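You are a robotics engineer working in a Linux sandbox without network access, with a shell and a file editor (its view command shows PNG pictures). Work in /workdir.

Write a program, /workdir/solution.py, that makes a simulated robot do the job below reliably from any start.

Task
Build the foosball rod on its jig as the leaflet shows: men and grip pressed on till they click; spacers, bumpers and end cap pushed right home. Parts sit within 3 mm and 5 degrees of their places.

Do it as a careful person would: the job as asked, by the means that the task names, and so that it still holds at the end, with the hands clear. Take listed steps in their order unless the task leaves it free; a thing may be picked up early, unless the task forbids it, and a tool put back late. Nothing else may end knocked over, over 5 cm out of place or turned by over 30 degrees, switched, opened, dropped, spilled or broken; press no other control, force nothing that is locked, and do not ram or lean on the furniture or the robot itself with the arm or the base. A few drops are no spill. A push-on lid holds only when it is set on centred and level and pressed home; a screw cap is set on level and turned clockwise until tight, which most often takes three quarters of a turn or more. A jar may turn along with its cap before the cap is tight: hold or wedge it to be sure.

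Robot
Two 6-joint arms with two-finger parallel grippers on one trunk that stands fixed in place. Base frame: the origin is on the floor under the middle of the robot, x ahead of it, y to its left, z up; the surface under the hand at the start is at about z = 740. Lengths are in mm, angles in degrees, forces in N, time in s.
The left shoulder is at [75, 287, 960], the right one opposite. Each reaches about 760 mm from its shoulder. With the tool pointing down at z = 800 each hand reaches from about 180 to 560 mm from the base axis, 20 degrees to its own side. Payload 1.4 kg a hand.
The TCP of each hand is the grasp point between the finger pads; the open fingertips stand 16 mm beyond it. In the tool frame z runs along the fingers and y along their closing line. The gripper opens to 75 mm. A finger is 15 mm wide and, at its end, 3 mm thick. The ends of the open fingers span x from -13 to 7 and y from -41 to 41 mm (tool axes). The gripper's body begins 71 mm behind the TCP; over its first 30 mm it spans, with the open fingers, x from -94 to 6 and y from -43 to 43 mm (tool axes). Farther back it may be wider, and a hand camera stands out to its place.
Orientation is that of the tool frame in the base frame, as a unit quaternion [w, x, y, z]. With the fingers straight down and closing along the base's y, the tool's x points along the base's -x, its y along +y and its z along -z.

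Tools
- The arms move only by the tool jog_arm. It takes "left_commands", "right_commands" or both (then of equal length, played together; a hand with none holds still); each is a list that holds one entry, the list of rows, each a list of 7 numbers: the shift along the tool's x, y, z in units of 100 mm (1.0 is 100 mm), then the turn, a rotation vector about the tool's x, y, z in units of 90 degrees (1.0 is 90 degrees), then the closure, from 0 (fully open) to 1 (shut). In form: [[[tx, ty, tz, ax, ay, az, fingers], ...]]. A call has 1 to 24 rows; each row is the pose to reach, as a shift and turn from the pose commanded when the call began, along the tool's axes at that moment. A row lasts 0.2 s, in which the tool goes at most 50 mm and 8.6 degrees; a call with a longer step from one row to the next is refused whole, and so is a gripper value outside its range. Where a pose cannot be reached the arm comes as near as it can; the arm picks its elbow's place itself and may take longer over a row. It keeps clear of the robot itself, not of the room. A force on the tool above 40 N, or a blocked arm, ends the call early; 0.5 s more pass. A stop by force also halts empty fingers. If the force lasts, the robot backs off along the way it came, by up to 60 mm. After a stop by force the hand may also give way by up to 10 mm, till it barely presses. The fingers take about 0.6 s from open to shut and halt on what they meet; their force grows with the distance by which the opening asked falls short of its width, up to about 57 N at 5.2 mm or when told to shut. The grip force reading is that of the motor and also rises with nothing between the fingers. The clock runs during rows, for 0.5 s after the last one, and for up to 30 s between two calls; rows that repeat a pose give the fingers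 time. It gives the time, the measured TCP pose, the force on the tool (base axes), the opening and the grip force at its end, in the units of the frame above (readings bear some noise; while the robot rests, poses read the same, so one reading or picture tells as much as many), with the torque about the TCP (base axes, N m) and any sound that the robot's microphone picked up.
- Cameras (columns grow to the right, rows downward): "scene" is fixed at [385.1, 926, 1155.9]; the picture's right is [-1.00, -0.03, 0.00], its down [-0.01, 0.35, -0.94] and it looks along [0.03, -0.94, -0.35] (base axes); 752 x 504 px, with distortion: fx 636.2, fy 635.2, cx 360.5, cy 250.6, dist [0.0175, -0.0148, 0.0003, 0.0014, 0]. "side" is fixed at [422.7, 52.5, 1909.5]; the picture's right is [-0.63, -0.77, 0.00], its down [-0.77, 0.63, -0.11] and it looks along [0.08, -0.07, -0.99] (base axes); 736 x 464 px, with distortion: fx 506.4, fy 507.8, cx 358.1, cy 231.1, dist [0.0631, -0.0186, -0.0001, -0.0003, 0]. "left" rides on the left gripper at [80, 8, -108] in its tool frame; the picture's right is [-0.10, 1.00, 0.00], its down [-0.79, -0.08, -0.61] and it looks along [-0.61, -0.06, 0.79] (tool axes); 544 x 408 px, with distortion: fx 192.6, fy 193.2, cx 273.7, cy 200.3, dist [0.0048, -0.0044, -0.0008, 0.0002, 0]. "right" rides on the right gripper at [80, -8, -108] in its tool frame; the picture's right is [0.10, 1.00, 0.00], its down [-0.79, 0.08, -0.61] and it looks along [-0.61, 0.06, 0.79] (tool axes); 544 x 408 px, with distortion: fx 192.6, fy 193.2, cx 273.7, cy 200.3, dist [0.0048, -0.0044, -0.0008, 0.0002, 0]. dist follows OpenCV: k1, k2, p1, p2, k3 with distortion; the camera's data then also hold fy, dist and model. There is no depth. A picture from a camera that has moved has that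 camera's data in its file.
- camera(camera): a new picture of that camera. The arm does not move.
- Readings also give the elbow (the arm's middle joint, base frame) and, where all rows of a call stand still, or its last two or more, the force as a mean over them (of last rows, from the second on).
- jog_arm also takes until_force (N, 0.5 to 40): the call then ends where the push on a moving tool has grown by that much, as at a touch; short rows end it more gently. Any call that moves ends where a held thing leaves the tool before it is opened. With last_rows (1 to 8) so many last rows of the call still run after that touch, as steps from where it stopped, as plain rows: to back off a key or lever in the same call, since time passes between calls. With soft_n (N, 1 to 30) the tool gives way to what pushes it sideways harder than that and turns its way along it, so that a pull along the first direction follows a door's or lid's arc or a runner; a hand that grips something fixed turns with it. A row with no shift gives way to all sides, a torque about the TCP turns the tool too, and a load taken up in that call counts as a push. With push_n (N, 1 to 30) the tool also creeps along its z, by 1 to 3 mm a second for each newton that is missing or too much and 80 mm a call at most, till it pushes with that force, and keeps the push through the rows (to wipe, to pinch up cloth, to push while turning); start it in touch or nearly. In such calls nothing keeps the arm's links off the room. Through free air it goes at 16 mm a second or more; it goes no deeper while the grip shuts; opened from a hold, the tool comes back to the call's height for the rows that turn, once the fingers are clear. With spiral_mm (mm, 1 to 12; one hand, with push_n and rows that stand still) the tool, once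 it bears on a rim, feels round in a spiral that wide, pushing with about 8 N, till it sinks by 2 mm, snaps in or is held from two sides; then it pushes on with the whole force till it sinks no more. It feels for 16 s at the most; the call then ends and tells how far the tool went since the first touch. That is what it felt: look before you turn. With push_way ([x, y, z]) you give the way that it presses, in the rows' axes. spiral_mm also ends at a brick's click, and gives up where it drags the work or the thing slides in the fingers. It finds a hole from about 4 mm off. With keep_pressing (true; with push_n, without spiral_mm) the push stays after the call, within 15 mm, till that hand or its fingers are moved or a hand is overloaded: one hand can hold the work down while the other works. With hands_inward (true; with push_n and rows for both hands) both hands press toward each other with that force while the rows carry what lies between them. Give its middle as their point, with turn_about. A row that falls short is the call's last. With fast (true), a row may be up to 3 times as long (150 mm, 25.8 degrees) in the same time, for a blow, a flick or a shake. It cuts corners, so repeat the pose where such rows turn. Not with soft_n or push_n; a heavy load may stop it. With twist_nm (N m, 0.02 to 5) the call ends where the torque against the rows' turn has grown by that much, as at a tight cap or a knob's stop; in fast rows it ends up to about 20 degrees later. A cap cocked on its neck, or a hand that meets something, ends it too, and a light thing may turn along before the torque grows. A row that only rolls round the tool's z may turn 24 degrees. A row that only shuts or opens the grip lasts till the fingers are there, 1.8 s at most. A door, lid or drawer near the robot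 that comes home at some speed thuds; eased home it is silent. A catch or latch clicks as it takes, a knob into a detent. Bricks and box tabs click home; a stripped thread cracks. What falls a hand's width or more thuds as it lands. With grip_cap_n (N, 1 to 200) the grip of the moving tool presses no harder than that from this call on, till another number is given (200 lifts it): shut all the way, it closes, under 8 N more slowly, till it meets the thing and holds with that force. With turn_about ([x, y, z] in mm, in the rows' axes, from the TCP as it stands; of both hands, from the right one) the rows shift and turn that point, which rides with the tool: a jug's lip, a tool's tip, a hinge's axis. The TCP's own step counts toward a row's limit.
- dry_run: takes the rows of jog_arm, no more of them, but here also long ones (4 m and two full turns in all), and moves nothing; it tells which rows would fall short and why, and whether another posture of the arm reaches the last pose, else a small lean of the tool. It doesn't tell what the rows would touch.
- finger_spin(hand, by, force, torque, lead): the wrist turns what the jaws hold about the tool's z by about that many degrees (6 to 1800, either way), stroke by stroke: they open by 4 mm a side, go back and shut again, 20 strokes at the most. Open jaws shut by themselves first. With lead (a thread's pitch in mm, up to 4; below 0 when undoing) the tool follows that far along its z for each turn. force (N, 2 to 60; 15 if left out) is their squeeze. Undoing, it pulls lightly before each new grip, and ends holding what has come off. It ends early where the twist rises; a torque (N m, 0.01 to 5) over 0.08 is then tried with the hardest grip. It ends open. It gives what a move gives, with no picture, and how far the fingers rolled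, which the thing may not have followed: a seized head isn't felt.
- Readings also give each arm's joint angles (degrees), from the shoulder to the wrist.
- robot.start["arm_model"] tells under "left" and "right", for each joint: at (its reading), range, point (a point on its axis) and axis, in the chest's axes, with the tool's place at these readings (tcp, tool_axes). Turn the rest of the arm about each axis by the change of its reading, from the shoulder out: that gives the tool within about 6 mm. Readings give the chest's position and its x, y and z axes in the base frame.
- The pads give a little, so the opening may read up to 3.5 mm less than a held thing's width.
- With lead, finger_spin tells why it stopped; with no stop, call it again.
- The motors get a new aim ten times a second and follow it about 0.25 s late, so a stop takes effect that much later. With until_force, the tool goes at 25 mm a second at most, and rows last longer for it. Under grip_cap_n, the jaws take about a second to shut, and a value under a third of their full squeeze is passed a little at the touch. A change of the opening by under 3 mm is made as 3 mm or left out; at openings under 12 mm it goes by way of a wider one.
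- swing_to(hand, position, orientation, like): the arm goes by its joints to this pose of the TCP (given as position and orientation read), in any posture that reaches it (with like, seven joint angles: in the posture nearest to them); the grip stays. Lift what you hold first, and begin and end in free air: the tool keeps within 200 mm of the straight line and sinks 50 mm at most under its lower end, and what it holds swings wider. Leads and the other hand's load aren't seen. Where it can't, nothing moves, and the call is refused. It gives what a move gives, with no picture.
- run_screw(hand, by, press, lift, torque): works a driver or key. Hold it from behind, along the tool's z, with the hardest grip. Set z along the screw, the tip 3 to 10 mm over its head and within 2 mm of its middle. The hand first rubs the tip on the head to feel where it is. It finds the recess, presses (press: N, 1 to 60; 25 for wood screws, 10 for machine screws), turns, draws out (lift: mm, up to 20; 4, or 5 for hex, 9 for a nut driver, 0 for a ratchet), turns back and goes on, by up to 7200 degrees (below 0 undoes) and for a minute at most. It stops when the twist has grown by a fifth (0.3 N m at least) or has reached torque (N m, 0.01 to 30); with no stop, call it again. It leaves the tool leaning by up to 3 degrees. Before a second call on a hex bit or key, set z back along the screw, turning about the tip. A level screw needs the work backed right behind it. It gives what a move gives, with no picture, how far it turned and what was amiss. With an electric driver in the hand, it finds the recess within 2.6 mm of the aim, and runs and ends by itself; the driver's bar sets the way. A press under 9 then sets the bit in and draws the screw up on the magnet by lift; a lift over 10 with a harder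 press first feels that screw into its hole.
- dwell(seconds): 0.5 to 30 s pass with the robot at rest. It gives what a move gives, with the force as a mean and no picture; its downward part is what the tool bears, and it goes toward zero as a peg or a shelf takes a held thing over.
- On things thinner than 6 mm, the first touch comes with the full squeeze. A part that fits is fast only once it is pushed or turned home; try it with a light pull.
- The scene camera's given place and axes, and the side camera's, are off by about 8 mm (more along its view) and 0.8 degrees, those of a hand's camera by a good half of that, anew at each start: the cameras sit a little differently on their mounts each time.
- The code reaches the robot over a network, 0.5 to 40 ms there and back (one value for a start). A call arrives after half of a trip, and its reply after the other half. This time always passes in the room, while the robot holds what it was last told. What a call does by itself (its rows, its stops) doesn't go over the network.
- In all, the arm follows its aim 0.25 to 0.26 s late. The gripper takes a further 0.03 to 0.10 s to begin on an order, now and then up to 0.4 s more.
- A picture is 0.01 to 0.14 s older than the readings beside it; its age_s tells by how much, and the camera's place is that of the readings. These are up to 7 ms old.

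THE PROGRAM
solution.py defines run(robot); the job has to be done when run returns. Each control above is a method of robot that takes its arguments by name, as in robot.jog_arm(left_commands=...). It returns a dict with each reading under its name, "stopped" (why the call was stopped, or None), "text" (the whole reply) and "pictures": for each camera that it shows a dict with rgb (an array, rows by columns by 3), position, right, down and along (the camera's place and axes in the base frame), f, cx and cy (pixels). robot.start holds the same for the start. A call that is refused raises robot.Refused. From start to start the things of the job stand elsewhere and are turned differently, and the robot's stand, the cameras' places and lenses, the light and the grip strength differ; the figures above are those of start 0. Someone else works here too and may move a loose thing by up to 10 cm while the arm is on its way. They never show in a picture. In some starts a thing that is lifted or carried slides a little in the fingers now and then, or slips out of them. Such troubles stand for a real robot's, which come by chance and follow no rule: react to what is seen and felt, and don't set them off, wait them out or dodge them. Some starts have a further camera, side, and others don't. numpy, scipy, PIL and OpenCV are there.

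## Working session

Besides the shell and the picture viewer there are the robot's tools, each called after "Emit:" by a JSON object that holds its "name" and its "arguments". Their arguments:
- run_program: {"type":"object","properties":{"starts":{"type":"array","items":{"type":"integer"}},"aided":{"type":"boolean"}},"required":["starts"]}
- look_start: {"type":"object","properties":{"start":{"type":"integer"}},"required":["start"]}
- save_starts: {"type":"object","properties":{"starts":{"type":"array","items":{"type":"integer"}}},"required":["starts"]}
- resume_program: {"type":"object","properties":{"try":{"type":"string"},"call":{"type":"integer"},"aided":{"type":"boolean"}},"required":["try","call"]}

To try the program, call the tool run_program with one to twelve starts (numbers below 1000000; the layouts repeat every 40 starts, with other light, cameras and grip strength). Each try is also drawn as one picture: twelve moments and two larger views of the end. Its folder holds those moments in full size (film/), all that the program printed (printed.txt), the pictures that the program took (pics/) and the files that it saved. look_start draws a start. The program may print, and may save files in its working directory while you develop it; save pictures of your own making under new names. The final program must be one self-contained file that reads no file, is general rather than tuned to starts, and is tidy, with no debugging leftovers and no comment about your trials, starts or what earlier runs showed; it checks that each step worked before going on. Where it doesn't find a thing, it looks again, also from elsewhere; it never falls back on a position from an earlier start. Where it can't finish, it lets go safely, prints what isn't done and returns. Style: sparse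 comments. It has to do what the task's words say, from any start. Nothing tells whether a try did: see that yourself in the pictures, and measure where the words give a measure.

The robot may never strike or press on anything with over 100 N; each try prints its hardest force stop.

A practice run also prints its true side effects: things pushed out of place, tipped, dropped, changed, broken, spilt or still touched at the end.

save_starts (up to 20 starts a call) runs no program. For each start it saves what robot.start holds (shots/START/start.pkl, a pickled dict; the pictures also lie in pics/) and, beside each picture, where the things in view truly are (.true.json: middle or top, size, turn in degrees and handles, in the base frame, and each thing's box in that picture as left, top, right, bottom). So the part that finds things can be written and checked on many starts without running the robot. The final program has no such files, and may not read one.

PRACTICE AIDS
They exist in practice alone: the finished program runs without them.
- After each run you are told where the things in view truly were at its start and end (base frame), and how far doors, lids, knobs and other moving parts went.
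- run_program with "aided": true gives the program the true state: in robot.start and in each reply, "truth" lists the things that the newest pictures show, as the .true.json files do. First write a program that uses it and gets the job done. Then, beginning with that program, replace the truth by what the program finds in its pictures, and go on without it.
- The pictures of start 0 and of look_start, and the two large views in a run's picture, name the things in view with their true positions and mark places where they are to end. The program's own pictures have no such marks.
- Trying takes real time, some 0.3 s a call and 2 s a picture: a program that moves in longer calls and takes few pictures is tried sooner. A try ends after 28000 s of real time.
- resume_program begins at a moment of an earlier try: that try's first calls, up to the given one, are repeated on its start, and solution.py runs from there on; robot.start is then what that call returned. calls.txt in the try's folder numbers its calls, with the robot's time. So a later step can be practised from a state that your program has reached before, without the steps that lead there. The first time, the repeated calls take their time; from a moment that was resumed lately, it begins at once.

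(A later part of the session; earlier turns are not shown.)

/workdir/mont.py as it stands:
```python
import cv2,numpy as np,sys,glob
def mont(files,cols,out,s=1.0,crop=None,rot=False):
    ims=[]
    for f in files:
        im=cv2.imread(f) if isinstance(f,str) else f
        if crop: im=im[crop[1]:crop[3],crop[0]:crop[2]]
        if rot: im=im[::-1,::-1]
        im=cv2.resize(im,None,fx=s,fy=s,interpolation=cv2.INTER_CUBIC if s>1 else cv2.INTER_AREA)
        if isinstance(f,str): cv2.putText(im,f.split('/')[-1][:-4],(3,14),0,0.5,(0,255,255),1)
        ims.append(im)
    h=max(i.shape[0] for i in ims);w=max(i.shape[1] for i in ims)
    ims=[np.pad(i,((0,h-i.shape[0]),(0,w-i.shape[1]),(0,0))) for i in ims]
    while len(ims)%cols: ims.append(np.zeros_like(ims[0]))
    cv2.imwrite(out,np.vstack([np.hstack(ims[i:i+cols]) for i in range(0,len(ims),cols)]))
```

```bash
cd /workdir; sed -n 1,330p src/h_steps.py
```

```text
# ---------------------------------------------------------------- the steps

SEATS = pose(np.c_[0 * NESTS, NESTS, 0 * NESTS + AXIS])
ROD_SEAT = pose([0, 0, AXIS])
ROLLS = np.arange(-10, 66, 5.0)
PUSH = {"spacer": 6, "bumper": 14, "cap": 17, "grip": 30}
FLEX = 0.47  # mm a newton by which the readings run ahead of a tool that pushes


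class Job(Cell):

    # -------- laying a thing where it can be taken better

    def shell_spots(self, thing):
        """Free places on the table, with the shell level or else aslant, and the cost of fitting it from each."""
        G, middle = GRASPS[thing.kind], MIDDLES[thing.kind]
        relief = Relief([*self.bodies([thing]), (ROD, ROD_SEAT)])
        x, y, yaw = grid((-150, -135, -120, -80), np.arange(-440, 441, 20), (0, -20, 20, -45, 45, -75, 75, -110, 110, -145, 145, 180)).T
        spots = pose(np.c_[x, y, 0 * x + 7 - middle[2]], rz(yaw))
        feet = carry(spots, np.r_[thing.shape.hull[::3], thing.shape.middles])
        free = (relief.clearance(feet * [1, 1, 0], 8) > -0.5) & (feet[..., 0].min(1) > TABLE_EDGE + 18)
        spots, yaw, tools = spots[free], yaw[free], G.tools[G.final & (G.openings > 40)]
        seats = SEATS[self.free_seats(thing.kind) or [2]]
        onward = np.min([(access(a, spots[:, None] @ tools, relief, 44) + access(a, seats[:, None] @ tools, BARE, 38).min(0)).min(1)
                         for a in self.arms], 0)
        cost = np.minimum(onward, 6) + np.abs(yaw) / 200 + norm(place(spots) - place(thing.pose), axis=1) / 2000
        order = np.argsort(cost)
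        best = np.r_[order[:200], order[200::5]]
        options = [(spots[best], cost[best])]
        for roll, pitch in ((0, 0), (45, 0), (-45, 0), *((0, s * a) for a in (12, 25, 40, 55, 70) for s in (1, -1))):
            M = spots[best[::2]] @ twist(np.r_[ORIGIN, roll, pitch, 0], [HEAD if pitch > 0 else FOOT, 0, middle[2]])
            lift = 4 - carry(M, thing.shape.hull)[..., 2].min(1)
            options.append((shifted(M, np.outer(lift, EZ)), cost[best[::2]] + 2 + abs(roll + pitch) / 30))
        return [np.concatenate(column) for column in zip(*options)]

    def tube_spots(self, thing, in_hand, s):
        """Ways to stand the tube in a free cradle, or to lay it on the table, on that side."""
        relief, shape = self.relief(thing), thing.shape
        yaw, lean = grid((-90, 0, 90), np.arange(-40, 53, 15 if abs(in_hand[1, 2]) > 0.7 else 2)).T
        R = rz(yaw) @ ry(-lean) @ DOWN @ pose(R=in_hand)
        slope = np.degrees(np.arcsin(np.abs(R[:, 2, 2]).clip(0, 1)))
        askew = np.minimum(slope, 90 - slope)
        rests = -carry(R, shape.hull)[..., 2].min(1)
        heights = np.maximum(rests, 1 - carry(R @ inv(in_hand), finger_points(40))[..., 2].min(1))
        # Laid on its side, it may roll.
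        costs = 1 + 0.5 * (slope < 45) + askew / 8 + (heights - rests) / 3
        options = []
        for x, y in grid((-165, -135), np.arange(-60, 320, 40) * s):
            if relief.clearance(np.array([[x, y, 0]]), int(shape.half) + 30) > -0.5:
                options += [(shifted(R[k], [x, y, heights[k]]), costs[k] - y * s / 1000) for k in np.flatnonzero((askew < 2) | (lean % 10 == 0))]
        for x, y, z in [CRADLES[kind] for kind in (("spacer", "bumper") if shape.bore else (thing.kind,))]:
            if relief.clearance(np.array([[x, y * s, 18]]), 18) > -0.5:
                options += [(shifted(M, [x, y * s, z]), 0) for M in R[(slope < 2) & (np.abs(R[:, 1, 2]) > 0.9)]]
        return np.array([M for M, _ in options]).reshape(-1, 4, 4), np.array([cost for _, cost in options])

    def best_spot(self, arm, thing, in_hand, s, relief, spots=None):
        """Where to put the thing, held like that, and the cost."""
        spots, cost = self.tube_spots(thing, in_hand, s) if thing.kind in TUBES else spots or self.shell_spots(thing)
        if not len(spots):
            return None, np.inf
        cost = cost + access(arm, spots @ inv(in_hand), relief, 40)
        return spots[cost.argmin()], cost.min()

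    def restage(self, thing, s=1):
        G, relief, options = GRASPS[thing.kind], self.relief(thing), []
        spots = None if thing.kind in TUBES else self.shell_spots(thing)
        for arm in self.arms:
            picks = self.picks(arm, thing)
            for k in np.argsort(picks)[:min(80, np.isfinite(picks).sum())]:
                if all(picks[k] < cost - 0.5 for cost, _, _ in options):
                    in_hand = as_gripped(thing.kind, inv(G.tools[k]))
                    options.append((picks[k] + self.best_spot(arm, thing, in_hand, s, relief, spots)[1], arm, k))
        cost, arm, k = min(options, key=lambda o: o[0], default=(np.inf, None, None))
        if not np.isfinite(cost):
            return self.shove(thing)
        print(f"restage {thing.kind} at {place(thing.pose).round()} {arm.name} grasp {k} cost {cost:.1f}")  #D
        self.pick(arm, thing, G.tools[k], G.openings[k])
        self.set_aside(arm, s)

    def shoves(self, thing):
        """Ways to push the thing over the table, best first: cost, point, direction and length."""
        G, relief, floor, options = GRASPS[thing.kind], self.relief(thing), self.relief(thing, self.rod), []
        edges = carry(thing.pose, thing.shape.points) - thing.middle
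        for heading, aside, length in itertools.product(range(0, 360, 30), (0, -25, 25), (25, 50, 75)):
            way, across = rz(heading)[:3, :2].T
            met = edges[np.abs(edges @ across - aside) < 3] @ way
            if not len(met):
                continue
            point = thing.middle * [1, 1, 0] + way * met.min() + across * aside
            poses = pushed(thing.pose, thing.middle, point, way, length)
            swept = carry(poses, thing.shape.hull)
            if floor.clearance(swept, 0).min() > -2 and swept[-1, :, 0].min() > TABLE_EDGE + 25 and np.abs(swept[-1, :, 1]).max() < 585:
                cost = min((access(arm, poses[-1] @ G.tools, relief, G.openings) + G.costs).min() for arm in self.arms)
                rolling = norm(np.cross(way, thing.pose[:3, 2])) * (thing.kind in TUBES and abs(thing.pose[2, 2]) < 0.7)
                options.append((min(cost, 9 + way[0]) + length / 80 + 2 * rolling, point, way, length))
        return sorted(options, key=lambda o: o[0])

    def shove(self, thing):
        """Pushes a thing that the jaws can't get at, with the shut fingertips, toward where they can."""
        around, relief = self.relief(), self.relief(thing)
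        lean, yaw, roll = grid(np.arange(0, 64, 6), np.arange(-90, 91, 15), np.arange(0, 360, 45)).T
        tips = rz(yaw) @ ry(-lean) @ DOWN @ rz(roll) @ pose([-0.4, 0, -16])
        tips = shifted(tips, np.outer(thing.middle[2] / 2 - 2 - carry(tips, finger_points(0))[..., 2].min(1), EZ))
        for _, point, way, length in self.shoves(thing):
            options = []
            for arm, room in itertools.product(self.arms, (7, 15, 25)):
                starts, ends = shifted(tips, point - way * room), shifted(tips, point + way * length)
                costs = access(arm, starts, around, 0) + lean / 60 + room / 20
                for k in np.argsort(costs)[:min(8, np.isfinite(costs).sum())]:
                    turns = norm(gap(tips, tips[k])[:, 3:], axis=1)
                    onward = access(arm, ends[turns < 25], relief, 0) + turns[turns < 25] / 40
                    options.append((costs[k] + onward.min(), arm, starts[k], ends[turns < 25][onward.argmin()]))
            cost, arm, start, end = min(options, key=lambda o: o[0], default=[np.inf] * 4)
            if cost < 6:
                break
        else:
            self.lose(thing, "lies where it can't be taken")
        print(f"shove {thing.kind} at {place(thing.pose).round()} {point.round()} {way.round(1)} {length} {arm.name} {gap(end, start).round()} {cost:.1f}")  #D
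        if "plan" in dir(self): return self.plan(thing, pushed(thing.pose, thing.middle, point, way, length)[-1])  #D
        self.travel(arm, shifted(start, EZ * 30), 0)
        self.look(arm)
        settle({arm: start}, 1.5, 3)
        arm.slide(end, 4)
        arm.stay()
        arm.slide(shifted(arm.goal, EZ * 35 - way * 10), 8)
        self.things.remove(thing)
        self.setbacks += 1
        self.take_stock()

    def set_aside(self, arm, s):
        """Puts the held thing down in the best place, or if there is none, back where it was taken."""
        spot, cost = self.best_spot(arm, arm.held, arm.in_hand, s, self.relief(arm.held))
        if not np.isfinite(cost):
            spot = arm.source @ arm.in_hand
            spot = shifted(spot, EZ * max(0, -carry(spot, arm.held.shape.hull)[:, 2].min()))
            self.setbacks += 1
        print("    stage at", place(spot), rotvec(spot).round(), cost)  #D
        self.put_down(arm, spot)

    # -------- shells

    def free_seats(self, kind):
        taken = [t.pose[1, 3] for t in self.things if t.kind == kind and t.fitted]
        return [j for j, y in enumerate(NESTS) if all(abs(y - other) > 50 for other in taken)]

    def fit_shell(self, kind):
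        """Fits the shell that costs least, or else lays one where it can be taken for fitting."""
        G, free, shells = GRASPS[kind], self.free_seats(kind), self.loose(kind)
        if not shells:
            raise Trouble(f"a {NAMES[kind]} wasn't found")
        picks = {(t, arm): self.picks(arm, t) for t in shells for arm in self.arms}
        fits = {arm: np.where(G.final, access(arm, SEATS[free][:, None] @ G.tools, BARE, 38), np.inf) for arm in self.arms}
        table = np.array([np.min([(picks[t, arm] + fits[arm]).min(1) for arm in self.arms], 0) for t in shells])
        rows, columns = linear_sum_assignment(np.minimum(table, 4))
        i, j = min(zip(rows, columns), key=lambda pair: table[pair])
        if table[i, j] >= 4:
            return self.restage(min(shells, key=lambda t: min(picks[t, arm].min() for arm in self.arms)))
        thing = shells[i]
        arm = min(self.arms, key=lambda a: (picks[thing, a] + fits[a][j]).min())
        k = (picks[thing, arm] + fits[arm][j]).argmin()
        print(f"{kind} at {place(thing.pose)[:2].round()} {angle(*thing.pose[:2, 0]):.0f} {arm.name} grasp {k} -> {free[j]}")  #D
        self.pick(arm, thing, G.tools[k], G.openings[k])
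        self.seat_shell(arm, SEATS[free[j]])

    def seat_shell(self, arm, seat):
        thing, plain = arm.held, arm.held.kind == "plain"
        self.travel(arm, shifted(seat @ inv(arm.in_hand), EZ * 22))
        self.look(arm, SLIP)
        out, across, bias = arm.outward, np.cross(EZ, arm.outward), 0.0
        for attempt in range(4):
            if not np.isfinite(access(arm, (seat @ inv(arm.in_hand))[None], BARE, 38)[0]):
                raise Trouble(f"the {NAMES[thing.kind]} sits badly in the hand")
            # A soft arm that bears down creeps outward, so the shell starts short of its place and is swept over it.
            start = shifted(seat, across * bias - out * (1.5 + 0.7 * attempt))
            self.hover(arm, shifted(start, EZ * (7 if plain else 9)))
            tool, t = start @ inv(arm.in_hand), np.arange(18)
            way = arm.way(tool, 2.5)
            wobble = np.outer(sin(t * 72) * np.minimum(t, 17 - t).clip(0, 2) * (1 + 0.2 * attempt), across)
            sweep = shifted(tool, np.outer(np.minimum(t / 15, 1) * (4.5 + attempt), out))
            arm.follow([*way, *sweep], np.outer(np.r_[np.zeros(len(way)), np.full(18, 1.5)], -EZ),
                       np.r_[np.zeros((len(way), 6)), arm.inch(wobble)])
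            self.look(arm)
            miss = gap(thing.pose, seat)
            print("    down", miss.round(1), arm.force.round(1))  #D
            if in_nest(miss, 0) if plain else miss[2] < 2.6 + 0.5 * attempt and self.snap(arm):
                break
            bias = np.clip(bias - 0.6 * miss[:3] @ across, -3, 3)
        else:
            raise Trouble(f"the {NAMES[thing.kind]} doesn't go home")
        self.let_go(arm)
        thing.fitted, thing.pose = not plain, seat
        view = self.look(arm)
        if plain:
            self.refind(thing, view, spread(1.5, 2))
            miss = gap(thing.pose, seat)
            print("    left at", miss.round(1))  #D
            if not in_nest(miss, 0.2 * self.setbacks):
                raise Trouble("a plain shell isn't down in its nest")
            thing.fitted, thing.pose = True, shifted(seat, miss[:3].clip(-0.8, 0.8) * [1, 1, 0])

    def hover(self, arm, goal):
        """Brings the held shell to the goal, by sight."""
        arm.slide(goal @ inv(arm.in_hand), 6)
        for _ in range(3):
            settle({arm: goal @ inv(arm.in_hand)}, (0.7, 0.7, 2.5), 4)
            self.look(arm)
            print("    over", gap(arm.held.pose, goal).round(1))  #D
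            if norm(gap(arm.held.pose, goal)[:2]) < 1:
                return

    def snap(self, arm):
        """Presses in harder and harder strokes, partly along the fingers to spare the wrist, till the halves click."""
        way = arm.goal[:3, 2] * [0.5, 0.5, 0] - EZ
        for peak in (19, 25, 31):
            stroke = np.r_[np.arange(2.5, peak, 2.5), [peak] * 4, np.arange(peak - 6, 1, -6), 1, 1]
            reply = arm.follow([arm.goal] * len(stroke), np.outer(stroke, way))
            print("    press", peak, arm.force.round(1))  #D
            self.still_held(arm)
            if clicked(reply) or reply["stopped"]:
                break
        return clicked(reply)

    # -------- the rod

    def rod_grasp(self, arm):
        y, lean, tilt, side = grid(np.r_[180, 330:450:20], np.arange(0, 76, 5), (-30, -15, 0, 15), (1, -1)).T
        grasps = pose(np.outer(y * arm.s, EY), ry(-lean) @ rz(90 * arm.s * side) @ DOWN @ ry(tilt)) @ pose([0, 0, -3])
        relief = Relief([(JIG, np.eye(4)), *(t.body for t in self.things)])
        cost = sum(access(arm, M @ grasps, relief, 34) for M in (self.rod.pose, ROD_SEAT))
        cost += (lean + np.abs(tilt)) / 60 + 0.4 * (y > 180) + np.where(side < 0, 0.3, 0.6 * (y > 340))
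        print("rod grasp", arm.name, [v[cost.argmin()] for v in (y, lean, tilt, side, cost)])  #D
        if not np.isfinite(cost.min()):
            raise Trouble("the rod is out of reach")
        return grasps[cost.argmin()]

    def spot_rod(self, views, slack):
        """Sees where the rod is: across by its edges, along by its pins or men. Returns how far that is from its seat."""
        rod, free = self.rod, 0.6 if self.laden else 0.01
        fit = Fit(views, [rod.body], place(rod.pose), spread((0.6, free, 0.6), (0.12, free, 0.12)) * slack ** 2, self.bodies([rod]))
        for far in (10, 25) if fit.score < 0.27 else ():
            wide = spread((far, far * free, 3), (0.6, 6 * free, far / 5))
            fit = max(fit, Fit(views, [rod.body], place(rod.pose), wide, self.bodies([rod])), key=lambda f: f.score - 0.08 * (f is not fit))
        rod.pose, rod.score = fit.move @ rod.pose, fit.score
        slide, roll, score = find_pins(views, rod.pose)
        if score > 0.38 and not self.laden:
            rod.pose = rod.pose @ pose(slide * EY, ry(roll * (abs(roll) > 35)))
        print(f"    rod {fit.score:.2f} {fit.count} {fit.x.round(1)} pins {slide} {roll} {score:.2f} at {gap(rod.pose, ROD_SEAT).round(1)}")  #D
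        return gap(rod.pose, ROD_SEAT)

    def look_at_rod(self, slack=1.0):
        views = [self.look(arm) for arm in self.arms]
        if self.arms[0].held:
            if min(arm.width for arm in self.arms) < 8:
                raise Trouble("the rod slipped out of a hand")
            poses = [arm.tool @ arm.taken for arm in self.arms]
            ys = [inv(arm.taken)[1, 3] for arm in self.arms]
            a, b = (carry(M, EY * y) for M, y in zip(poses, ys))
            y, x = unit(a - b), unit(np.cross(a - b, poses[0][:3, 2] + poses[1][:3, 2]))
            self.rod.pose = pose((a + b - y * sum(ys)) / 2, np.c_[x, y, np.cross(x, y)])
        miss = self.spot_rod(views, slack)
        for arm in self.arms:
            arm.in_hand = inv(arm.tool) @ self.rod.pose
        return miss

    def holding(self, M):
        """The poses of both hands that put the rod at M."""
        return {arm: M @ inv(arm.in_hand) for arm in self.arms}

    def bear(self, load):
        for arm in self.arms:
            arm.load = load

    def fit_rod(self):
        for thing in self.loose():
            x, y, _ = carry(thing.pose, thing.shape.hull).T
            if x.min() < 22 and x.max() > -22 and np.abs(y).min() < ROD_END + 70 and not self.laden:
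                return self.restage(thing, np.sign(y.mean()))
        grasps = {arm: self.rod_grasp(arm) for arm in self.arms}
        for arm, grasp in grasps.items():
            self.travel(arm, shifted(self.rod.pose @ grasp @ pose([0, 0, -25]), EZ * 25), 34)
        self.look_at_rod(2)
        move({arm: self.rod.pose @ grasp @ pose([0, 0, -22]) for arm, grasp in grasps.items()})
        self.look_at_rod()
        goals = {arm: self.rod.pose @ grasp for arm, grasp in grasps.items()}
        move(goals, 6)
        settle(goals, 1.2, 3)
        grip(self.arms, 0)
        print("    gripped", [(a.width, a.force) for a in self.arms])  #D
        if not all(11 < arm.width < 20 for arm in self.arms):
            raise Trouble("the jaws missed the rod")
        for arm in self.arms:
            arm.held, arm.span = self.rod, arm.width
            arm.in_hand = arm.taken = inv(arm.tool) @ self.rod.pose
        self.carry_rod(ROD_SEAT)
        for roll in (0, 0) if self.laden else (0, 8, -8, 0, 16, -16):
            if self.seat_rod(ROD_SEAT @ ry(roll)):
                self.release_rod()
                return self.check_seat()
        if not self.laden:
            self.carry_rod(ROD_REST)
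            self.lower_rod(ROD_REST)
        raise Trouble("the rod doesn't go home")

    def carry_rod(self, M):
        """Lifts the rod and brings it over M."""
        self.bear(3.5 if self.laden else 2.5)
        here, height = self.rod.pose, max(self.rod.pose[2, 3] + 20, 80 - 15 * self.laden)
        move(self.holding(shifted(here, EZ * (height - here[2, 3]))), 10)
        move(self.holding(shifted(M, EZ * (height - M[2, 3]))), 12)
        self.look_at_rod(3)

    def lower_rod(self, M):
        """Brings the rod to just over M, by sight, and sets it down."""
        over = shifted(M, EZ * 10)
        self.bear(3.5 if self.laden else 2.5)
        move(self.holding(over), 6)
        for _ in range(3):
            settle(self.holding(over), (0.8, 1.2, 2), 3)
            self.look_at_rod()
            miss = gap(self.rod.pose, over)
            if abs(miss[0]) + 4.2 * abs(miss[5]) < 1.5 and abs(miss[1]) < 2:
                break
        move(self.holding(M), 2.5)
        self.bear(0.8)

    def seat_rod(self, seat):
        """Sets the rod down and draws it to and fro till its pins drop in. Tells whether they then hold it both ways."""
        self.lower_rod(seat)
```

```bash
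cd /workdir; sed -n 331,640p src/h_steps.py
```

```text
        goals, t, ends = self.holding(seat), np.arange(24), []
        shake = np.outer(1.5 * sin(t * 75), EX)
        for k in range(5):
            pull = np.outer(np.interp(t, (0, 21), (-0.5 * (k > 0), 1)) * 3.3 * (-1) ** k, EY)
            play({arm: arm.orders([M] * 24, pull) + arm.inch(shake) for arm, M in goals.items()})
            ends.append(np.mean([arm.tool[1, 3] - M[1, 3] for arm, M in goals.items()]))
            print("    drawn", round(ends[-1], 1), [(gap(a.tool, M)[:3].round(1), a.force) for a, M in goals.items()])  #D
            caught = k > 0 and abs(ends[-1] - ends[-2]) < 12.5 and abs(ends[-1] + ends[-2]) < 18
            if caught:
                break
        middle = shifted(seat, EY * np.mean(ends[-2:]) * caught)
        play({arm: arm.orders([M] * 6, np.outer(np.linspace(1, 0, 6), pull[-1])) for arm, M in self.holding(middle).items()})
        self.rod.pose = seat
        return caught

    def check_seat(self):
        """Sees from near by whether the rod, with all that is fixed on it, lies in its place."""
        rod = self.rod
        rod.fitted, rod.pose = False, shifted(ROD_SEAT, EZ * 0.5)
        if not self.free_seats("striped"):
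            bodies = [(ROD, ROD_SEAT), *(t.body for t in self.things if t.fitted)]
            rod.shape = Shape([(carry(inv(ROD_SEAT) @ M, part), material) for shape, M in bodies
                               for part, material in zip(shape.parts, shape.material)])
        miss = self.spot_rod([view for arm in self.arms for view in self.views_of(arm, (0, 150 * arm.s, AXIS), 170)], 3)
        if rod.score < 0.25 or not rod_is_in(miss, 0 if self.laden else 2 + 0.2 * self.setbacks):
            raise Trouble("the rod isn't down in its place")
        rod.fitted, rod.shape, rod.pose = True, ROD, shifted(ROD_SEAT, EY * miss[1].clip(-0.8, 0.8))
        self.checked = len(self.undone()) == 1

    def release_rod(self):
        for arm in self.arms:
            arm.stay()
            arm.held, arm.load = None, 0
        move({arm: arm.goal for arm in self.arms})
        grip(self.arms, 34)
        move({arm: arm.goal @ pose([0, 0, -35]) for arm in self.arms}, 8)

    # -------- rings, cap and grip

    def threading(self, arm, kind, in_hand, start):
        """The best roll of the hand about the rod for taking a tube, held like that, on from start, and the cost."""
        ys = np.array([start, HOMES[kind] if goes_home(kind, in_hand) else ROD_END - 45])
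        tools = on_rod(arm.s, ys[:, None], ROLLS) @ inv(in_hand)
        cost = access(arm, tools, BARE, 36).sum(0) + np.abs(ROLLS) / 60
        cost += np.maximum(min(PUSH[kind], 26) - arm.strength(tools[1], EY), 0) / 4
        return ROLLS[cost.argmin()], cost.min()

    def fit_tube(self, kind, arm):
        """Puts a tube on that arm's end of the rod, or else lays it where it can be taken for that."""
        G, s = GRASPS[kind], arm.s
        thing = min(self.loose(kind), key=lambda t: norm(place(t.pose) - [-100, 400 * s, 0]) - 300 * t.threaded(s), default=None)
        if thing is None:
            raise Trouble(f"a {NAMES[kind]} wasn't found")
        if thing.threaded(s):
            y = abs(thing.pose[1, 3])
            options = [(*self.threading(arm, kind, inv(G.tools[k]), y), k) for k in range(0, len(G.tools), 96)
                       if G.final[k] and goes_home(kind, inv(G.tools[k]))]
            roll, _, k = min(options, key=lambda o: o[1] + G.costs[o[2]] / 2)
            thing.pose = on_rod(s, y, roll)
            self.take(arm, thing, G.tools[k], G.openings[k])
        else:
            picks = np.where(G.final, self.picks(arm, thing), np.inf)
            start = ROD_END + thing.shape.half + 25
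            options = [(*self.threading(arm, kind, as_gripped(kind, inv(G.tools[k])), start), k) for k in np.argsort(picks)[:24]]
            roll, cost, k = min(options, key=lambda o: o[1] + picks[o[2]])
            if cost + picks[k] > 6:
                return self.restage(thing, s)
            print(f"{kind} at {place(thing.pose).round()} {thing.pose[:3, 2].round(2)} {arm.name} grasp {k} cost {cost:.1f}")  #D
            # The rod's end alone doesn't tell its distance, so the hand first sights the jig from there.
            self.travel(arm, shifted(on_rod(s, start - 195, roll), EZ * 55) @ inv(as_gripped(kind, inv(G.tools[k]))), G.openings[k])
            shot = arm.view(), arm.q, arm.width
            self.pick(arm, thing, G.tools[k], G.openings[k])
            arm.locate(*shot, self.bodies(self.loose()), [])
            roll = self.thread(arm)
        home = goes_home(kind, arm.in_hand)
        done = self.drive(arm, HOMES[kind] if home else ROD_END - 40, home)
        y = max(s * carry(arm.tool, place(arm.in_hand))[1], HOMES[kind])
        if thing.shape.bore and y > ROD_END - 10:
            arm.slide(shifted(arm.goal, s * EY * 45), 6)
            raise Trouble(f"the {NAMES[kind]} sticks on the rod's end")
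        self.let_go(arm, -s * EY * 0.6)
        thing.pose = on_rod(s, y, roll)
        self.refind(thing, self.look(arm), spread((0.5, 4, 0.5), 1))
        y = s * thing.pose[1, 3]
        print("    left at", place(thing.pose).round(1), done)  #D
        thing.fitted = done and abs(y - HOMES[kind] + 1) < 3.4 + 0.3 * self.setbacks
        thing.pose = on_rod(s, y, 0)
        self.setbacks += home and not thing.fitted

    def line_up(self, arm, goal):
        """Brings the held tube's mouth to where it is at the goal. Returns the tool's pose for that, and the mouth in the hand."""
        thing, front = arm.held, EZ * arm.held.shape.half
        for _ in range(3):
            settle({arm: goal @ inv(arm.in_hand)}, (0.7, 1.5, 0.7), 3, carry(arm.in_hand, front))
            self.look(arm)
            miss = carry(thing.pose, front) - carry(goal, front)
            print("    before", miss.round(1), thing.pose[:3, 2].round(2))  #D
            if norm(miss[::2]) < 0.9:
                break
        return goal @ inv(arm.in_hand), carry(arm.in_hand, front)

    def tap(self, arm, touching):
        """Sets the held tube's mouth on the rod's end, as in that pose, and works it on. Returns where it bore if it didn't go."""
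        thing, s, t = arm.held, arm.s, np.arange(16)
        tool, mouth = self.line_up(arm, touching @ pose([0, 0, -4]))
        print("    TRUE", place(thing.pose), true_of(arm, thing.kind, place(thing.pose)))  #D
        for stage in range(3):
            landed = (t > 4) | (stage > 0)
            shifts = np.c_[1.5 * sin(t * 72) * landed, 1.5 * sin(t * 96) * landed, np.where(landed, 10, 2 * t + 2)]
            forces = np.interp(16 * stage + t, (10, 15, 31, 47), (0, 2.5, 5.5, 9)).clip(0, PUSH[thing.kind] - 2.5)
            arm.follow([tool] * 16, np.outer(forces, -s * EY), arm.inch(shifts @ touching[:3, :3].T, mouth))
            self.still_held(arm)
            depth = ROD_END - s * carry(arm.tool, mouth)[1] - FLEX * max(s * arm.force[1], 0)
            print("    enter", forces[-1], round(depth, 1), arm.force, arm.width, true_of(arm, thing.kind, place(thing.pose)))  #D
            if depth > min(thing.shape.half + 5, 13):
                arm.stay()
                return None
            if stage == 0:
                bore = carry(arm.tool, mouth)
                print("    bore", carry(inv(on_rod(s, ROD_END, 0)), bore).round(1), carry(inv(touching), bore).round(1))  #D
        arm.follow([tool, *arm.way(shifted(tool, s * EY * (4 + depth)), 4)], s * EY * depth / 4)
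        return bore

    def approach(self, arm):
        """Brings the held tube before the rod's end. Returns the hand's roll and the tube's pose when it touches."""
        thing = arm.held
        roll, cost = self.threading(arm, thing.kind, arm.in_hand, ROD_END + thing.shape.half + 25)
        if abs(arm.in_hand[1, 2]) > 0.7 or not np.isfinite(cost):
            raise Trouble(f"the {NAMES[thing.kind]} sits badly in the hand")
        touching = on_rod(arm.s, ROD_END + thing.shape.half, roll)
        self.travel(arm, touching @ pose([0, 0, -22]) @ inv(arm.in_hand))
        return roll, touching

    def thread(self, arm):
        """Feels the held tube onto the rod's end, each time where that is now likeliest to be. Returns the hand's roll."""
        thing, planned, doubt = arm.held, None, 0
        spots = grid(np.arange(-7, 7.1, 0.5), np.arange(-4, 4.1, 0.5))
        for _ in range(12):
            if planned is None or norm(gap(arm.in_hand, planned)) > 8:
                (roll, touching), planned = self.approach(arm), arm.in_hand
                hope, drift = 1 / (1 + norm((spots - [0.5, 0]) / [4, 3], axis=1) ** 2) ** 3, np.zeros(2)
            else:
                aim = spots[hope.argmax()]
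                print("TAP", aim, drift.round(1))  #D
                bore = self.tap(arm, touching @ pose([*(aim - drift), 0]))
                if bore is None:
                    print("RESULT", carry(inv(touching), carry(arm.tool @ arm.in_hand, EZ * thing.shape.half)).round(1), True)  #D
                    return roll
                bore = carry(inv(touching), bore)[:2]
                hope *= 1 - 0.9 * np.exp(-0.5 * (norm(spots - bore, axis=1) / 1.3) ** 2)
                drift = np.clip(drift + 0.5 * (bore - aim), -3, 3)
            view = self.look(arm, SLIP)
            doubt += 0 if thing.shape.bore else min(self.backwardness(arm, view) - 0.01, 0.05)
            if doubt > 0.06:
                arm.in_hand = arm.taken = as_gripped(thing.kind, arm.in_hand @ rx(180))
                raise Trouble(f"the {NAMES[thing.kind]} is the wrong way round")
        raise Trouble(f"the {NAMES[thing.kind]} doesn't go on the rod")

    def drive(self, arm, end, firmly):
        """Pushes the held tube along the rod to the end, and firmly against it. Tells whether that went as it should."""
        kind, s, centre = arm.held.kind, arm.s, place(arm.in_hand)
        # The rod guides the tube, so the hand keeps its own line and holds a ring loosely enough to let it right itself.
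        line, push, stroke = shifted(arm.tool, -EY * carry(arm.tool, centre)[1]), 0.0, 12
        squeeze = 10 if kind == "spacer" else SQUEEZE[kind]

        def left():
            return s * carry(arm.tool, centre)[1] - end + FLEX * max(s * arm.force[1], 0)

        for _ in range(45):
            # A ring that sticks on the way is cocked, and comes free when it is taken anew.
            before = left()
            most = min(9 if before > 15 and kind != "grip" else PUSH[kind], arm.strength(arm.tool, EY))
            if before < (-12 if firmly else 5):
                break
            stroke = min(stroke, max(before, 5))
            goal = shifted(line, EY * (carry(arm.tool, centre)[1] - s * stroke))
            way = [*arm.way(goal, 8), *[goal] * (4 if push > 2 and before > 12 else 1)]
            t = np.arange(len(way))[::-1]
            wobble = np.c_[sin(t * 90), 0 * t, sin(t * 120)] * 2 * (push > 2 and before > 12)
            # Leaning down a little keeps the men in their nests.
            reply = arm.follow(way, -push * (s * EY + 0.1 * EZ), arm.inch(wobble, centre), grip_cap_n=max(squeeze, 2.2 * push))
            print("    drive", round(push, 1), round(stroke), round(left(), 1), gap(arm.tool, goal)[[0, 2, 3, 4, 5]].round(1), arm.force, arm.width, true_of(arm, kind, carry(arm.tool, centre)))  #D
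            self.still_held(arm)
            if clicked(reply) or reply["stopped"]:
                break
            if before - left() > stroke / 2 and before > 6:
                push, stroke = min(max(s * arm.force[1] - 1, 0), most), min(2 * stroke, 45)
            elif push > most - 0.5:
                break
            elif kind == "grip" and before < 6 and push > most - 7:
                # Where the wrist can't keep up enough force, it can still give a short jab.
                push = max(most, 22)
            else:
                push, stroke = min(push + 3, most), 8
        goal = shifted(line, EY * (carry(arm.tool, centre)[1] + s * FLEX * max(s * arm.force[1], 0)))
        arm.follow([goal] * 2, -s * EY * 2 * firmly)
        return firmly and (kind != "grip" or clicked(reply))

    # -------- the whole

    def steps(self):
        """The leaflet's steps, each as its name, a test of whether it is done, and a piece of work toward that."""
        def shells(kind):
            return f"the {kind} shells", lambda: not self.free_seats(kind), lambda: self.fit_shell(kind)

        def tube(kind, arm):
            return f"the {arm.name} {NAMES[kind]}", lambda: self.is_on(kind, arm), lambda: self.fit_tube(kind, arm)

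        return [shells("plain"), ("the rod", lambda: self.rod.fitted, self.fit_rod), shells("striped"),
                *(tube(kind, arm) for kind in ("spacer", "bumper") for arm in self.arms), *(tube(ENDS[a.name], a) for a in self.arms),
                ("the last check", lambda: self.checked, self.check_seat)]

    def undone(self):
        return [(name, work) for name, done, work in self.steps() if not done()]

    def back_off(self):
        """After a trouble: puts down what is held and lifts the hands."""
        if self.arms[0].held is self.rod:
            self.release_rod()
        for arm in self.arms:
            arm.stay()
            arm.follow([arm.goal] * 4)
            if arm.held and arm.width < 0.6 * arm.span:
                self.things.remove(arm.held)
                arm.held = None
            if arm.held:
                arm.held.pose = arm.tool @ arm.in_hand
                if arm.held.kind in TUBES and arm.held.threaded(arm.s):
                    self.let_go(arm)
                else:
                    self.set_aside(arm, arm.s)
            else:
                arm.grip(max(arm.opening, 40))
                arm.slide(shifted(arm.goal, upward(arm.goal) * 40))

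    def finish(self):
        if self.undone():
            self.back_off()
        for arm in self.arms:
            self.park(arm)

    def build(self):
        self.survey()
        self.work()

    def work(self):
        upset, best = bool(self.missing()), 0
        for _ in range(80):
            if not self.undone():
                return
            checkpoint(self)  #D
            try:
                if upset:
                    self.back_off()
                    if self.setbacks > 1 and self.rod.fitted and not self.free_seats("striped"):
                        self.check_seat()
                    self.take_stock()
                    upset = False
                self.undone()[0][1]()
            except (Trouble, self.robot.Refused) as trouble:
                print(f"Trouble with {self.undone()[0][0]}: {trouble}.")
                upset, self.setbacks = True, self.setbacks + 1
            count = sum(t.fitted for t in [self.rod, *self.things])
            if count > best:
                best, self.setbacks = count, 0
            if self.setbacks > 6:
                return


def clicked(reply):
    return any(line.startswith("heard") and ("snap" in line or "click" in line) for line in reply["text"].splitlines())


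def in_nest(miss, slack):
    return norm(miss[:2]) < 4 and -2.5 < miss[2] < 1.6 + slack and norm(miss[3:5]) < 3.5 + slack and abs(miss[5]) < 4


def rod_is_in(miss, slack):
    x, y, z, tilt, roll, yaw = miss
    return max(abs(x) - 2.5, z + 4.2 * abs(tilt) - 2.3, 4.2 * abs(yaw) - 2.5) < slack and abs(y) < 3 and abs(roll) < 10


def goes_home(kind, in_hand):
    """Whether the hand, holding the tube like that, stays clear of the rod and the men all the way."""
    return not SHAPES[kind].bore or -6 < angle(*in_hand[::2, 2]) < 26


def run(robot):
    job = Job(robot)
    for part in (job.build, job.finish):
        try:
            part()
        except (Trouble, robot.Refused) as trouble:
            print(f"Stopped: {trouble}.")
    checkpoint(job)  #D
    if job.undone():
        print("Not done:", ", ".join(name for name, _ in job.undone()))
```

```bash
cd /workdir; cat dev/env2.py; cat dev/c1.py; ls -t dev | head -20; cat dev/z_dev.py
```

```text
import glob as _g
for _f in sorted(_g.glob('/workdir/src/[a-y]_*.py')):
    exec(compile(open(_f).read(),_f,'exec'))
import pickle,json,glob,time,sys,os
sys.path.insert(0,'/workdir')
from mont import mont
np.set_printoptions(precision=2,suppress=True,linewidth=170)
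def overlay(view,bodies,others=(),s=2,crop=None,most=4000,spacing=1.5,gain=1):
    im=cv2.resize(np.ascontiguousarray(np.clip(view.rgb[...,::-1]*float(gain),0,255).astype(np.uint8)),None,fx=s,fy=s,interpolation=cv2.INTER_CUBIC)
    if bodies:
        e=Edges(view,bodies,others,spacing=spacing,most=most)
        for (u,v),sd in zip(e.uv,e.sides):
            x,y=int(round((u+.5)*s-.5)),int(round((v+.5)*s-.5))
            im[y:y+1+(s>2.5),x:x+1+(s>2.5)]=(255,255,0) if sd.max()<=1 else (0,255,0)
    if crop: im=im[int(crop[1]*s):int(crop[3]*s),int(crop[0]*s):int(crop[2]*s)]
    return im
def truth(start):
    out={}
    for f in glob.glob(f'/workdir/shots/{start%40}/pics/*.true.json'):
        for t in json.load(open(f))['things']: out[(t['name'],tuple(t['centre']))]=t
    return list(out.values())
def jig_truth(start):
    rod=[t for t in truth(start) if 'spare' in t['name']][0]['centre']
    return np.array([rod[0]-84,rod[1],740])
def shot(n): return pickle.load(open(f'/workdir/shots/{n}/start.pkl','rb'))
def load_log(run):
    out=[]
    with open(glob.glob(f'/workdir/runs/{run}*/log.pkl')[0],'rb') as f:
        while True:
            try: out.append(pickle.load(f))
            except EOFError: return out
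class Replay:
    """Feeds recorded replies; motion calls skip to the last motion before the next picture."""
    class Refused(Exception): pass
    def __init__(self,log,at=0): self.log,self.n,self.start=log,at,log[0][2]
    def camera(self,camera):
        self.n+=1
        while self.log[self.n][0]!='camera': self.n+=1
        return self.log[self.n][2]
    def jog_arm(self,**k):
        if self.log[self.n+1][0]!='camera': self.n+=1
        m=self.n
        while self.log[m][0]=='camera': m-=1
        return self.log[m][2]
def checkpoint(*a): pass
def tube_errors(things,n):
    out=[]
    for t in things:
        if t.kind in ('spacer','bumper','cap'):
            u=min((u for u in truth(n) if t.kind in u['name']),key=lambda u:norm(u['centre']-jig_truth(n)-place(t.pose)))
            out.append(f"{t.kind[0]}{(place(t.pose)+jig_truth(n)-u['centre']).round()} {np.degrees(np.arccos(abs(t.pose[2,2]))):.0f}/{min(u['tilt'],180-u['tilt'])}")
    return ' '.join(out)
import pickle as _pk
class _U(_pk.Unpickler):
    def persistent_load(self, k): return None if k == 'robot' else globals()[k[1:]] if k[0] == 'C' else SHAPES[k]
    def find_class(self,m,n): return globals()[n] if n in ('Job','Arm','Thing','View','Relief') else super().find_class(m,n)
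def restore(run,n): return _U(open(glob.glob(f'/workdir/runs/{run}*/cp{n}.pkl')[0],'rb')).load()
def load_run(name):
    out=[]
    with open(f'/workdir/runs/{name}/log.pkl','rb') as f:
        while True:
            try: out.append(pickle.load(f))
            except EOFError: return out
def restore_run(name,n): return _U(open(f'/workdir/runs/{name}/cp{n}.pkl','rb')).load()
def view_at(log,job,k):
    """posed view of call k, using the arm model in job"""
    name,kw,r=log[k]; arm=[a for a in job.arms if a.name==kw['camera']][0]
    v=View(r['pictures'][arm.name]); q=joints(v.pose@inv(arm.told_mount),arm.s)[0]
    m=k
    while log[m][0]=='camera' : m-=1
    arm.pose_view(v,q,log[m][2][arm.name+'_gripper_width']); return v
def views018(n):
    name=f'018_start{n}'; log=load_run(name)
    job=restore_run(name,13); far=[view_at(log,job,k) for k in (3,5,7,9,11,13)]
    near=[view_at(log,restore_run(name,k),k) for k in (15,17,19,21,23,25)]
    return job,far,near
S018=(2,4,8,19,21,27,29,36)
# offline planner test with true poses
exec(open('/workdir/dev/env2.py').read())
V='-v' in sys.argv; _p=print
def print(*a,**k):
    if V: _p(*a,**k)
class R0:
    class Refused(Exception): pass
    def __init__(s,n): s.start=shot(n)
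class Sim(Job):
    log=None
    def pick(self,arm,thing,grasp,opening):
        self.log.append(f"{thing.kind[:2]}{arm.name[0]}"); arm.held=thing; arm.in_hand=arm.taken=as_gripped(thing.kind,inv(grasp)); arm.goal=arm.source=thing.pose@grasp
        self.worst=min(self.worst,arm.solve(arm.goal)[1])
    def take(self,arm,thing,grasp,opening): self.pick(arm,thing,grasp,opening)
    def put_down(self,arm,spot):
        t=arm.held; t.pose=spot if t.kind in TUBES else laid_flat(t.kind,spot); arm.held=None; self.log[-1]+='~' if t.kind in TUBES or spot[2,2]>0.99 else '^'
    def seat_shell(self,arm,seat):
        self.worst=min(self.worst,arm.solve(seat@inv(arm.in_hand))[1])
        arm.held.pose,arm.held.fitted,arm.held=seat,True,None
    def fit_rod(self):
        try: Job.fit_rod(self)
        except StopIteration: self.rod.fitted,self.rod.pose=True,ROD_SEAT
    def travel(self,arm,*a):
        if not self.rod.fitted: raise StopIteration
    def plan(self,thing,d): thing.pose=d; self.log.append('SHOVE')
    def thread(self,arm):
        roll,cost=self.threading(arm,arm.held.kind,arm.in_hand,ROD_END+arm.held.shape.half+25); self.log[-1]+=f'{cost:.0f}'; return roll
    def drive(self,arm,end,firmly):
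        t=arm.held; t.pose=on_rod(arm.s,end,0); t.fitted=firmly; arm.held=None; raise StopIteration
Arm.view=lambda s:None
Arm.locate=lambda s,*a:None
def sim(n,seed=0):
    job=Sim(R0(n)); J=jig_truth(n); job.log=[]; job.worst=999; rng=np.random.default_rng(seed*100+n)
    for a in job.arms:
        a.base=inv(pose(J)); 
        if seed: a.errors[6:18]=rng.standard_normal(12)*ARM_ERRORS[6:18]*0.8
        a.stay()
    for u in truth(n):
        c=np.array(u['centre'])-J; w=u['name']
        if 'shell' in w:
            k=w.split()[0]; job.things.append(Thing(k,pose(c,rz(u['yaw']+90))@pose(-MIDDLES[k])))
        for k in ('spacer','bumper','cap'):
            if k in w:
                s=np.sign(c[1]); inc=norm(c-np.array(CRADLES[k])*[1,s,1])<4
                a=-s*EY if inc else np.array([0,sin(u['tilt']),cos(u['tilt'])]) if 0<u['tilt']%180<60 else np.array([-sin(u['tilt'])*sin(u['yaw']),sin(u['tilt'])*cos(u['yaw']),cos(u['tilt'])]) if u['tilt'] in (90,180,0) else np.array([0,1.,0])
                job.things.append(Thing(k,along(c,a)))
    job.things.append(Thing('grip',along(np.array(CRADLES['grip'])*[1,-1,1],EY)))
    return job
def play_out(job,until=None):
    for _ in range(45):
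        if not job.undone() or job.undone()[0][0]==until: return 'ok'
        try: job.undone()[0][1]()
        except StopIteration: pass
        except Trouble as t: return f'FAIL {job.undone()[0][0]}: {t}'
    return 'LOOP '+job.undone()[0][0]
if sys.argv[0].endswith('c1.py'):
    args=[a for a in sys.argv[1:] if a[0]!='-']
    for n in map(int,args[1:]):
        t0=time.time(); job=sim(n,int(args[0])); r=play_out(job)
        _p(n,int(jig_truth(n)[0]),r,f'{time.time()-t0:.0f}s spare {job.worst:.0f} n={len(job.log)} stage={sum("~" in l for l in job.log)}+{sum("^" in l for l in job.log)}',' '.join(l for l in job.log if V or l[:2] not in ('pl','st')),flush=True)
c1.py
x11.py
s9.py
x10.py
s8.py
s7.py
r5.py
r4.py
ed32.py
r3.py
ed31.py
ed30.py
r2.py
r1.py
m1.py
z_dev.py
e5.py
x9.py
e6.py
edit1.py


# ---- dev only: recorder and checkpoints
import pickle as _pk, time as _time, os as _os, traceback as _tb
np.set_printoptions(precision=2, suppress=True, linewidth=200)
_print = print
_LOG = None
def print(*a, **k):
    global _LOG
    if _LOG is None: _LOG = open('log.txt', 'w')
    _print(*a, **k, file=_LOG, flush=True)
    if a and str(a[0]).startswith(('Trouble', 'Stopped', 'Not done', '== end', 'Traceback')): _print(*[str(x)[-300:] for x in a])
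class Recorder:
    def __init__(self, robot):
        self._r, self.start, self.n, self.t = robot, robot.start, 0, 0
        self.Refused = robot.Refused
        self.f = open('log.pkl', 'wb'); _pk.dump(('start', {}, dict(robot.start)), self.f)
    def __getattr__(self, name):
        if name.startswith('_'): raise AttributeError(name)
        def call(**kw):
            self.n += 1
            r = getattr(self._r, name)(**kw)
            _pk.dump((name, kw, dict(r)), self.f); self.f.flush()
            self.t = r.get('time', self.t)
            for line in r['text'].split('\n'):
                if 'heard' in line: print('    HEARD', self.n, line[:120])
            if name == 'camera': print(f'    [pic {self.n}]', end='')
            return r
        return call
REC = None
class _P(_pk.Pickler):
    def persistent_id(self, o):
        if isinstance(o, Recorder): return 'robot'
        if isinstance(o, Shape): return ([k for k in SHAPES if SHAPES[k] is o] + ['rod'])[0]
        if isinstance(o, type) and o.__name__ in ('Job', 'Arm', 'Thing', 'View'): return 'C' + o.__name__
class _U(_pk.Unpickler):
    def persistent_load(self, k):
        return REC if k == 'robot' else globals()[k[1:]] if k[0] == 'C' else SHAPES[k]
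def checkpoint(job, _=None):
    if REC is None: return
    print(f'== checkpoint {REC.n} t={REC.t} cpu={_time.process_time():.0f}')
    with open(f'cp{REC.n}.pkl', 'wb') as f: _P(f).dump(job)
def restore(path):
    job = _U(open(path, 'rb')).load()
    for a in job.arms:
        if not hasattr(a, 'span'): a.span = 0
    if not hasattr(job, 'checked'): job.checked = False
    return job
_run = run
def run(robot):
    global REC
    REC = Recorder(robot)
    try:
        (globals().get('experiment') or _run)(REC)
    except Exception:
        print(_tb.format_exc()[-1500:])
    print(f'== end {REC.n} t={REC.t} cpu={_time.process_time():.0f}')
def true_of(arm, word, near=None):
    if 'truth' not in REC.start and not AIDED: return ''
    r = REC.camera(camera=arm.name)
    things = r.get('truth') or []
    if isinstance(things, dict): things = things.get('things', [])
    J = JIG_AT if JIG_AT is not None else place(inv(arm.base))
    return [(np.array(t['centre']) - J, t['tilt']) for t in things if word in t['name'] and (near is None or norm(np.array(t['centre']) - J - near) < 90)]
AIDED, JIG_AT = False, None
```

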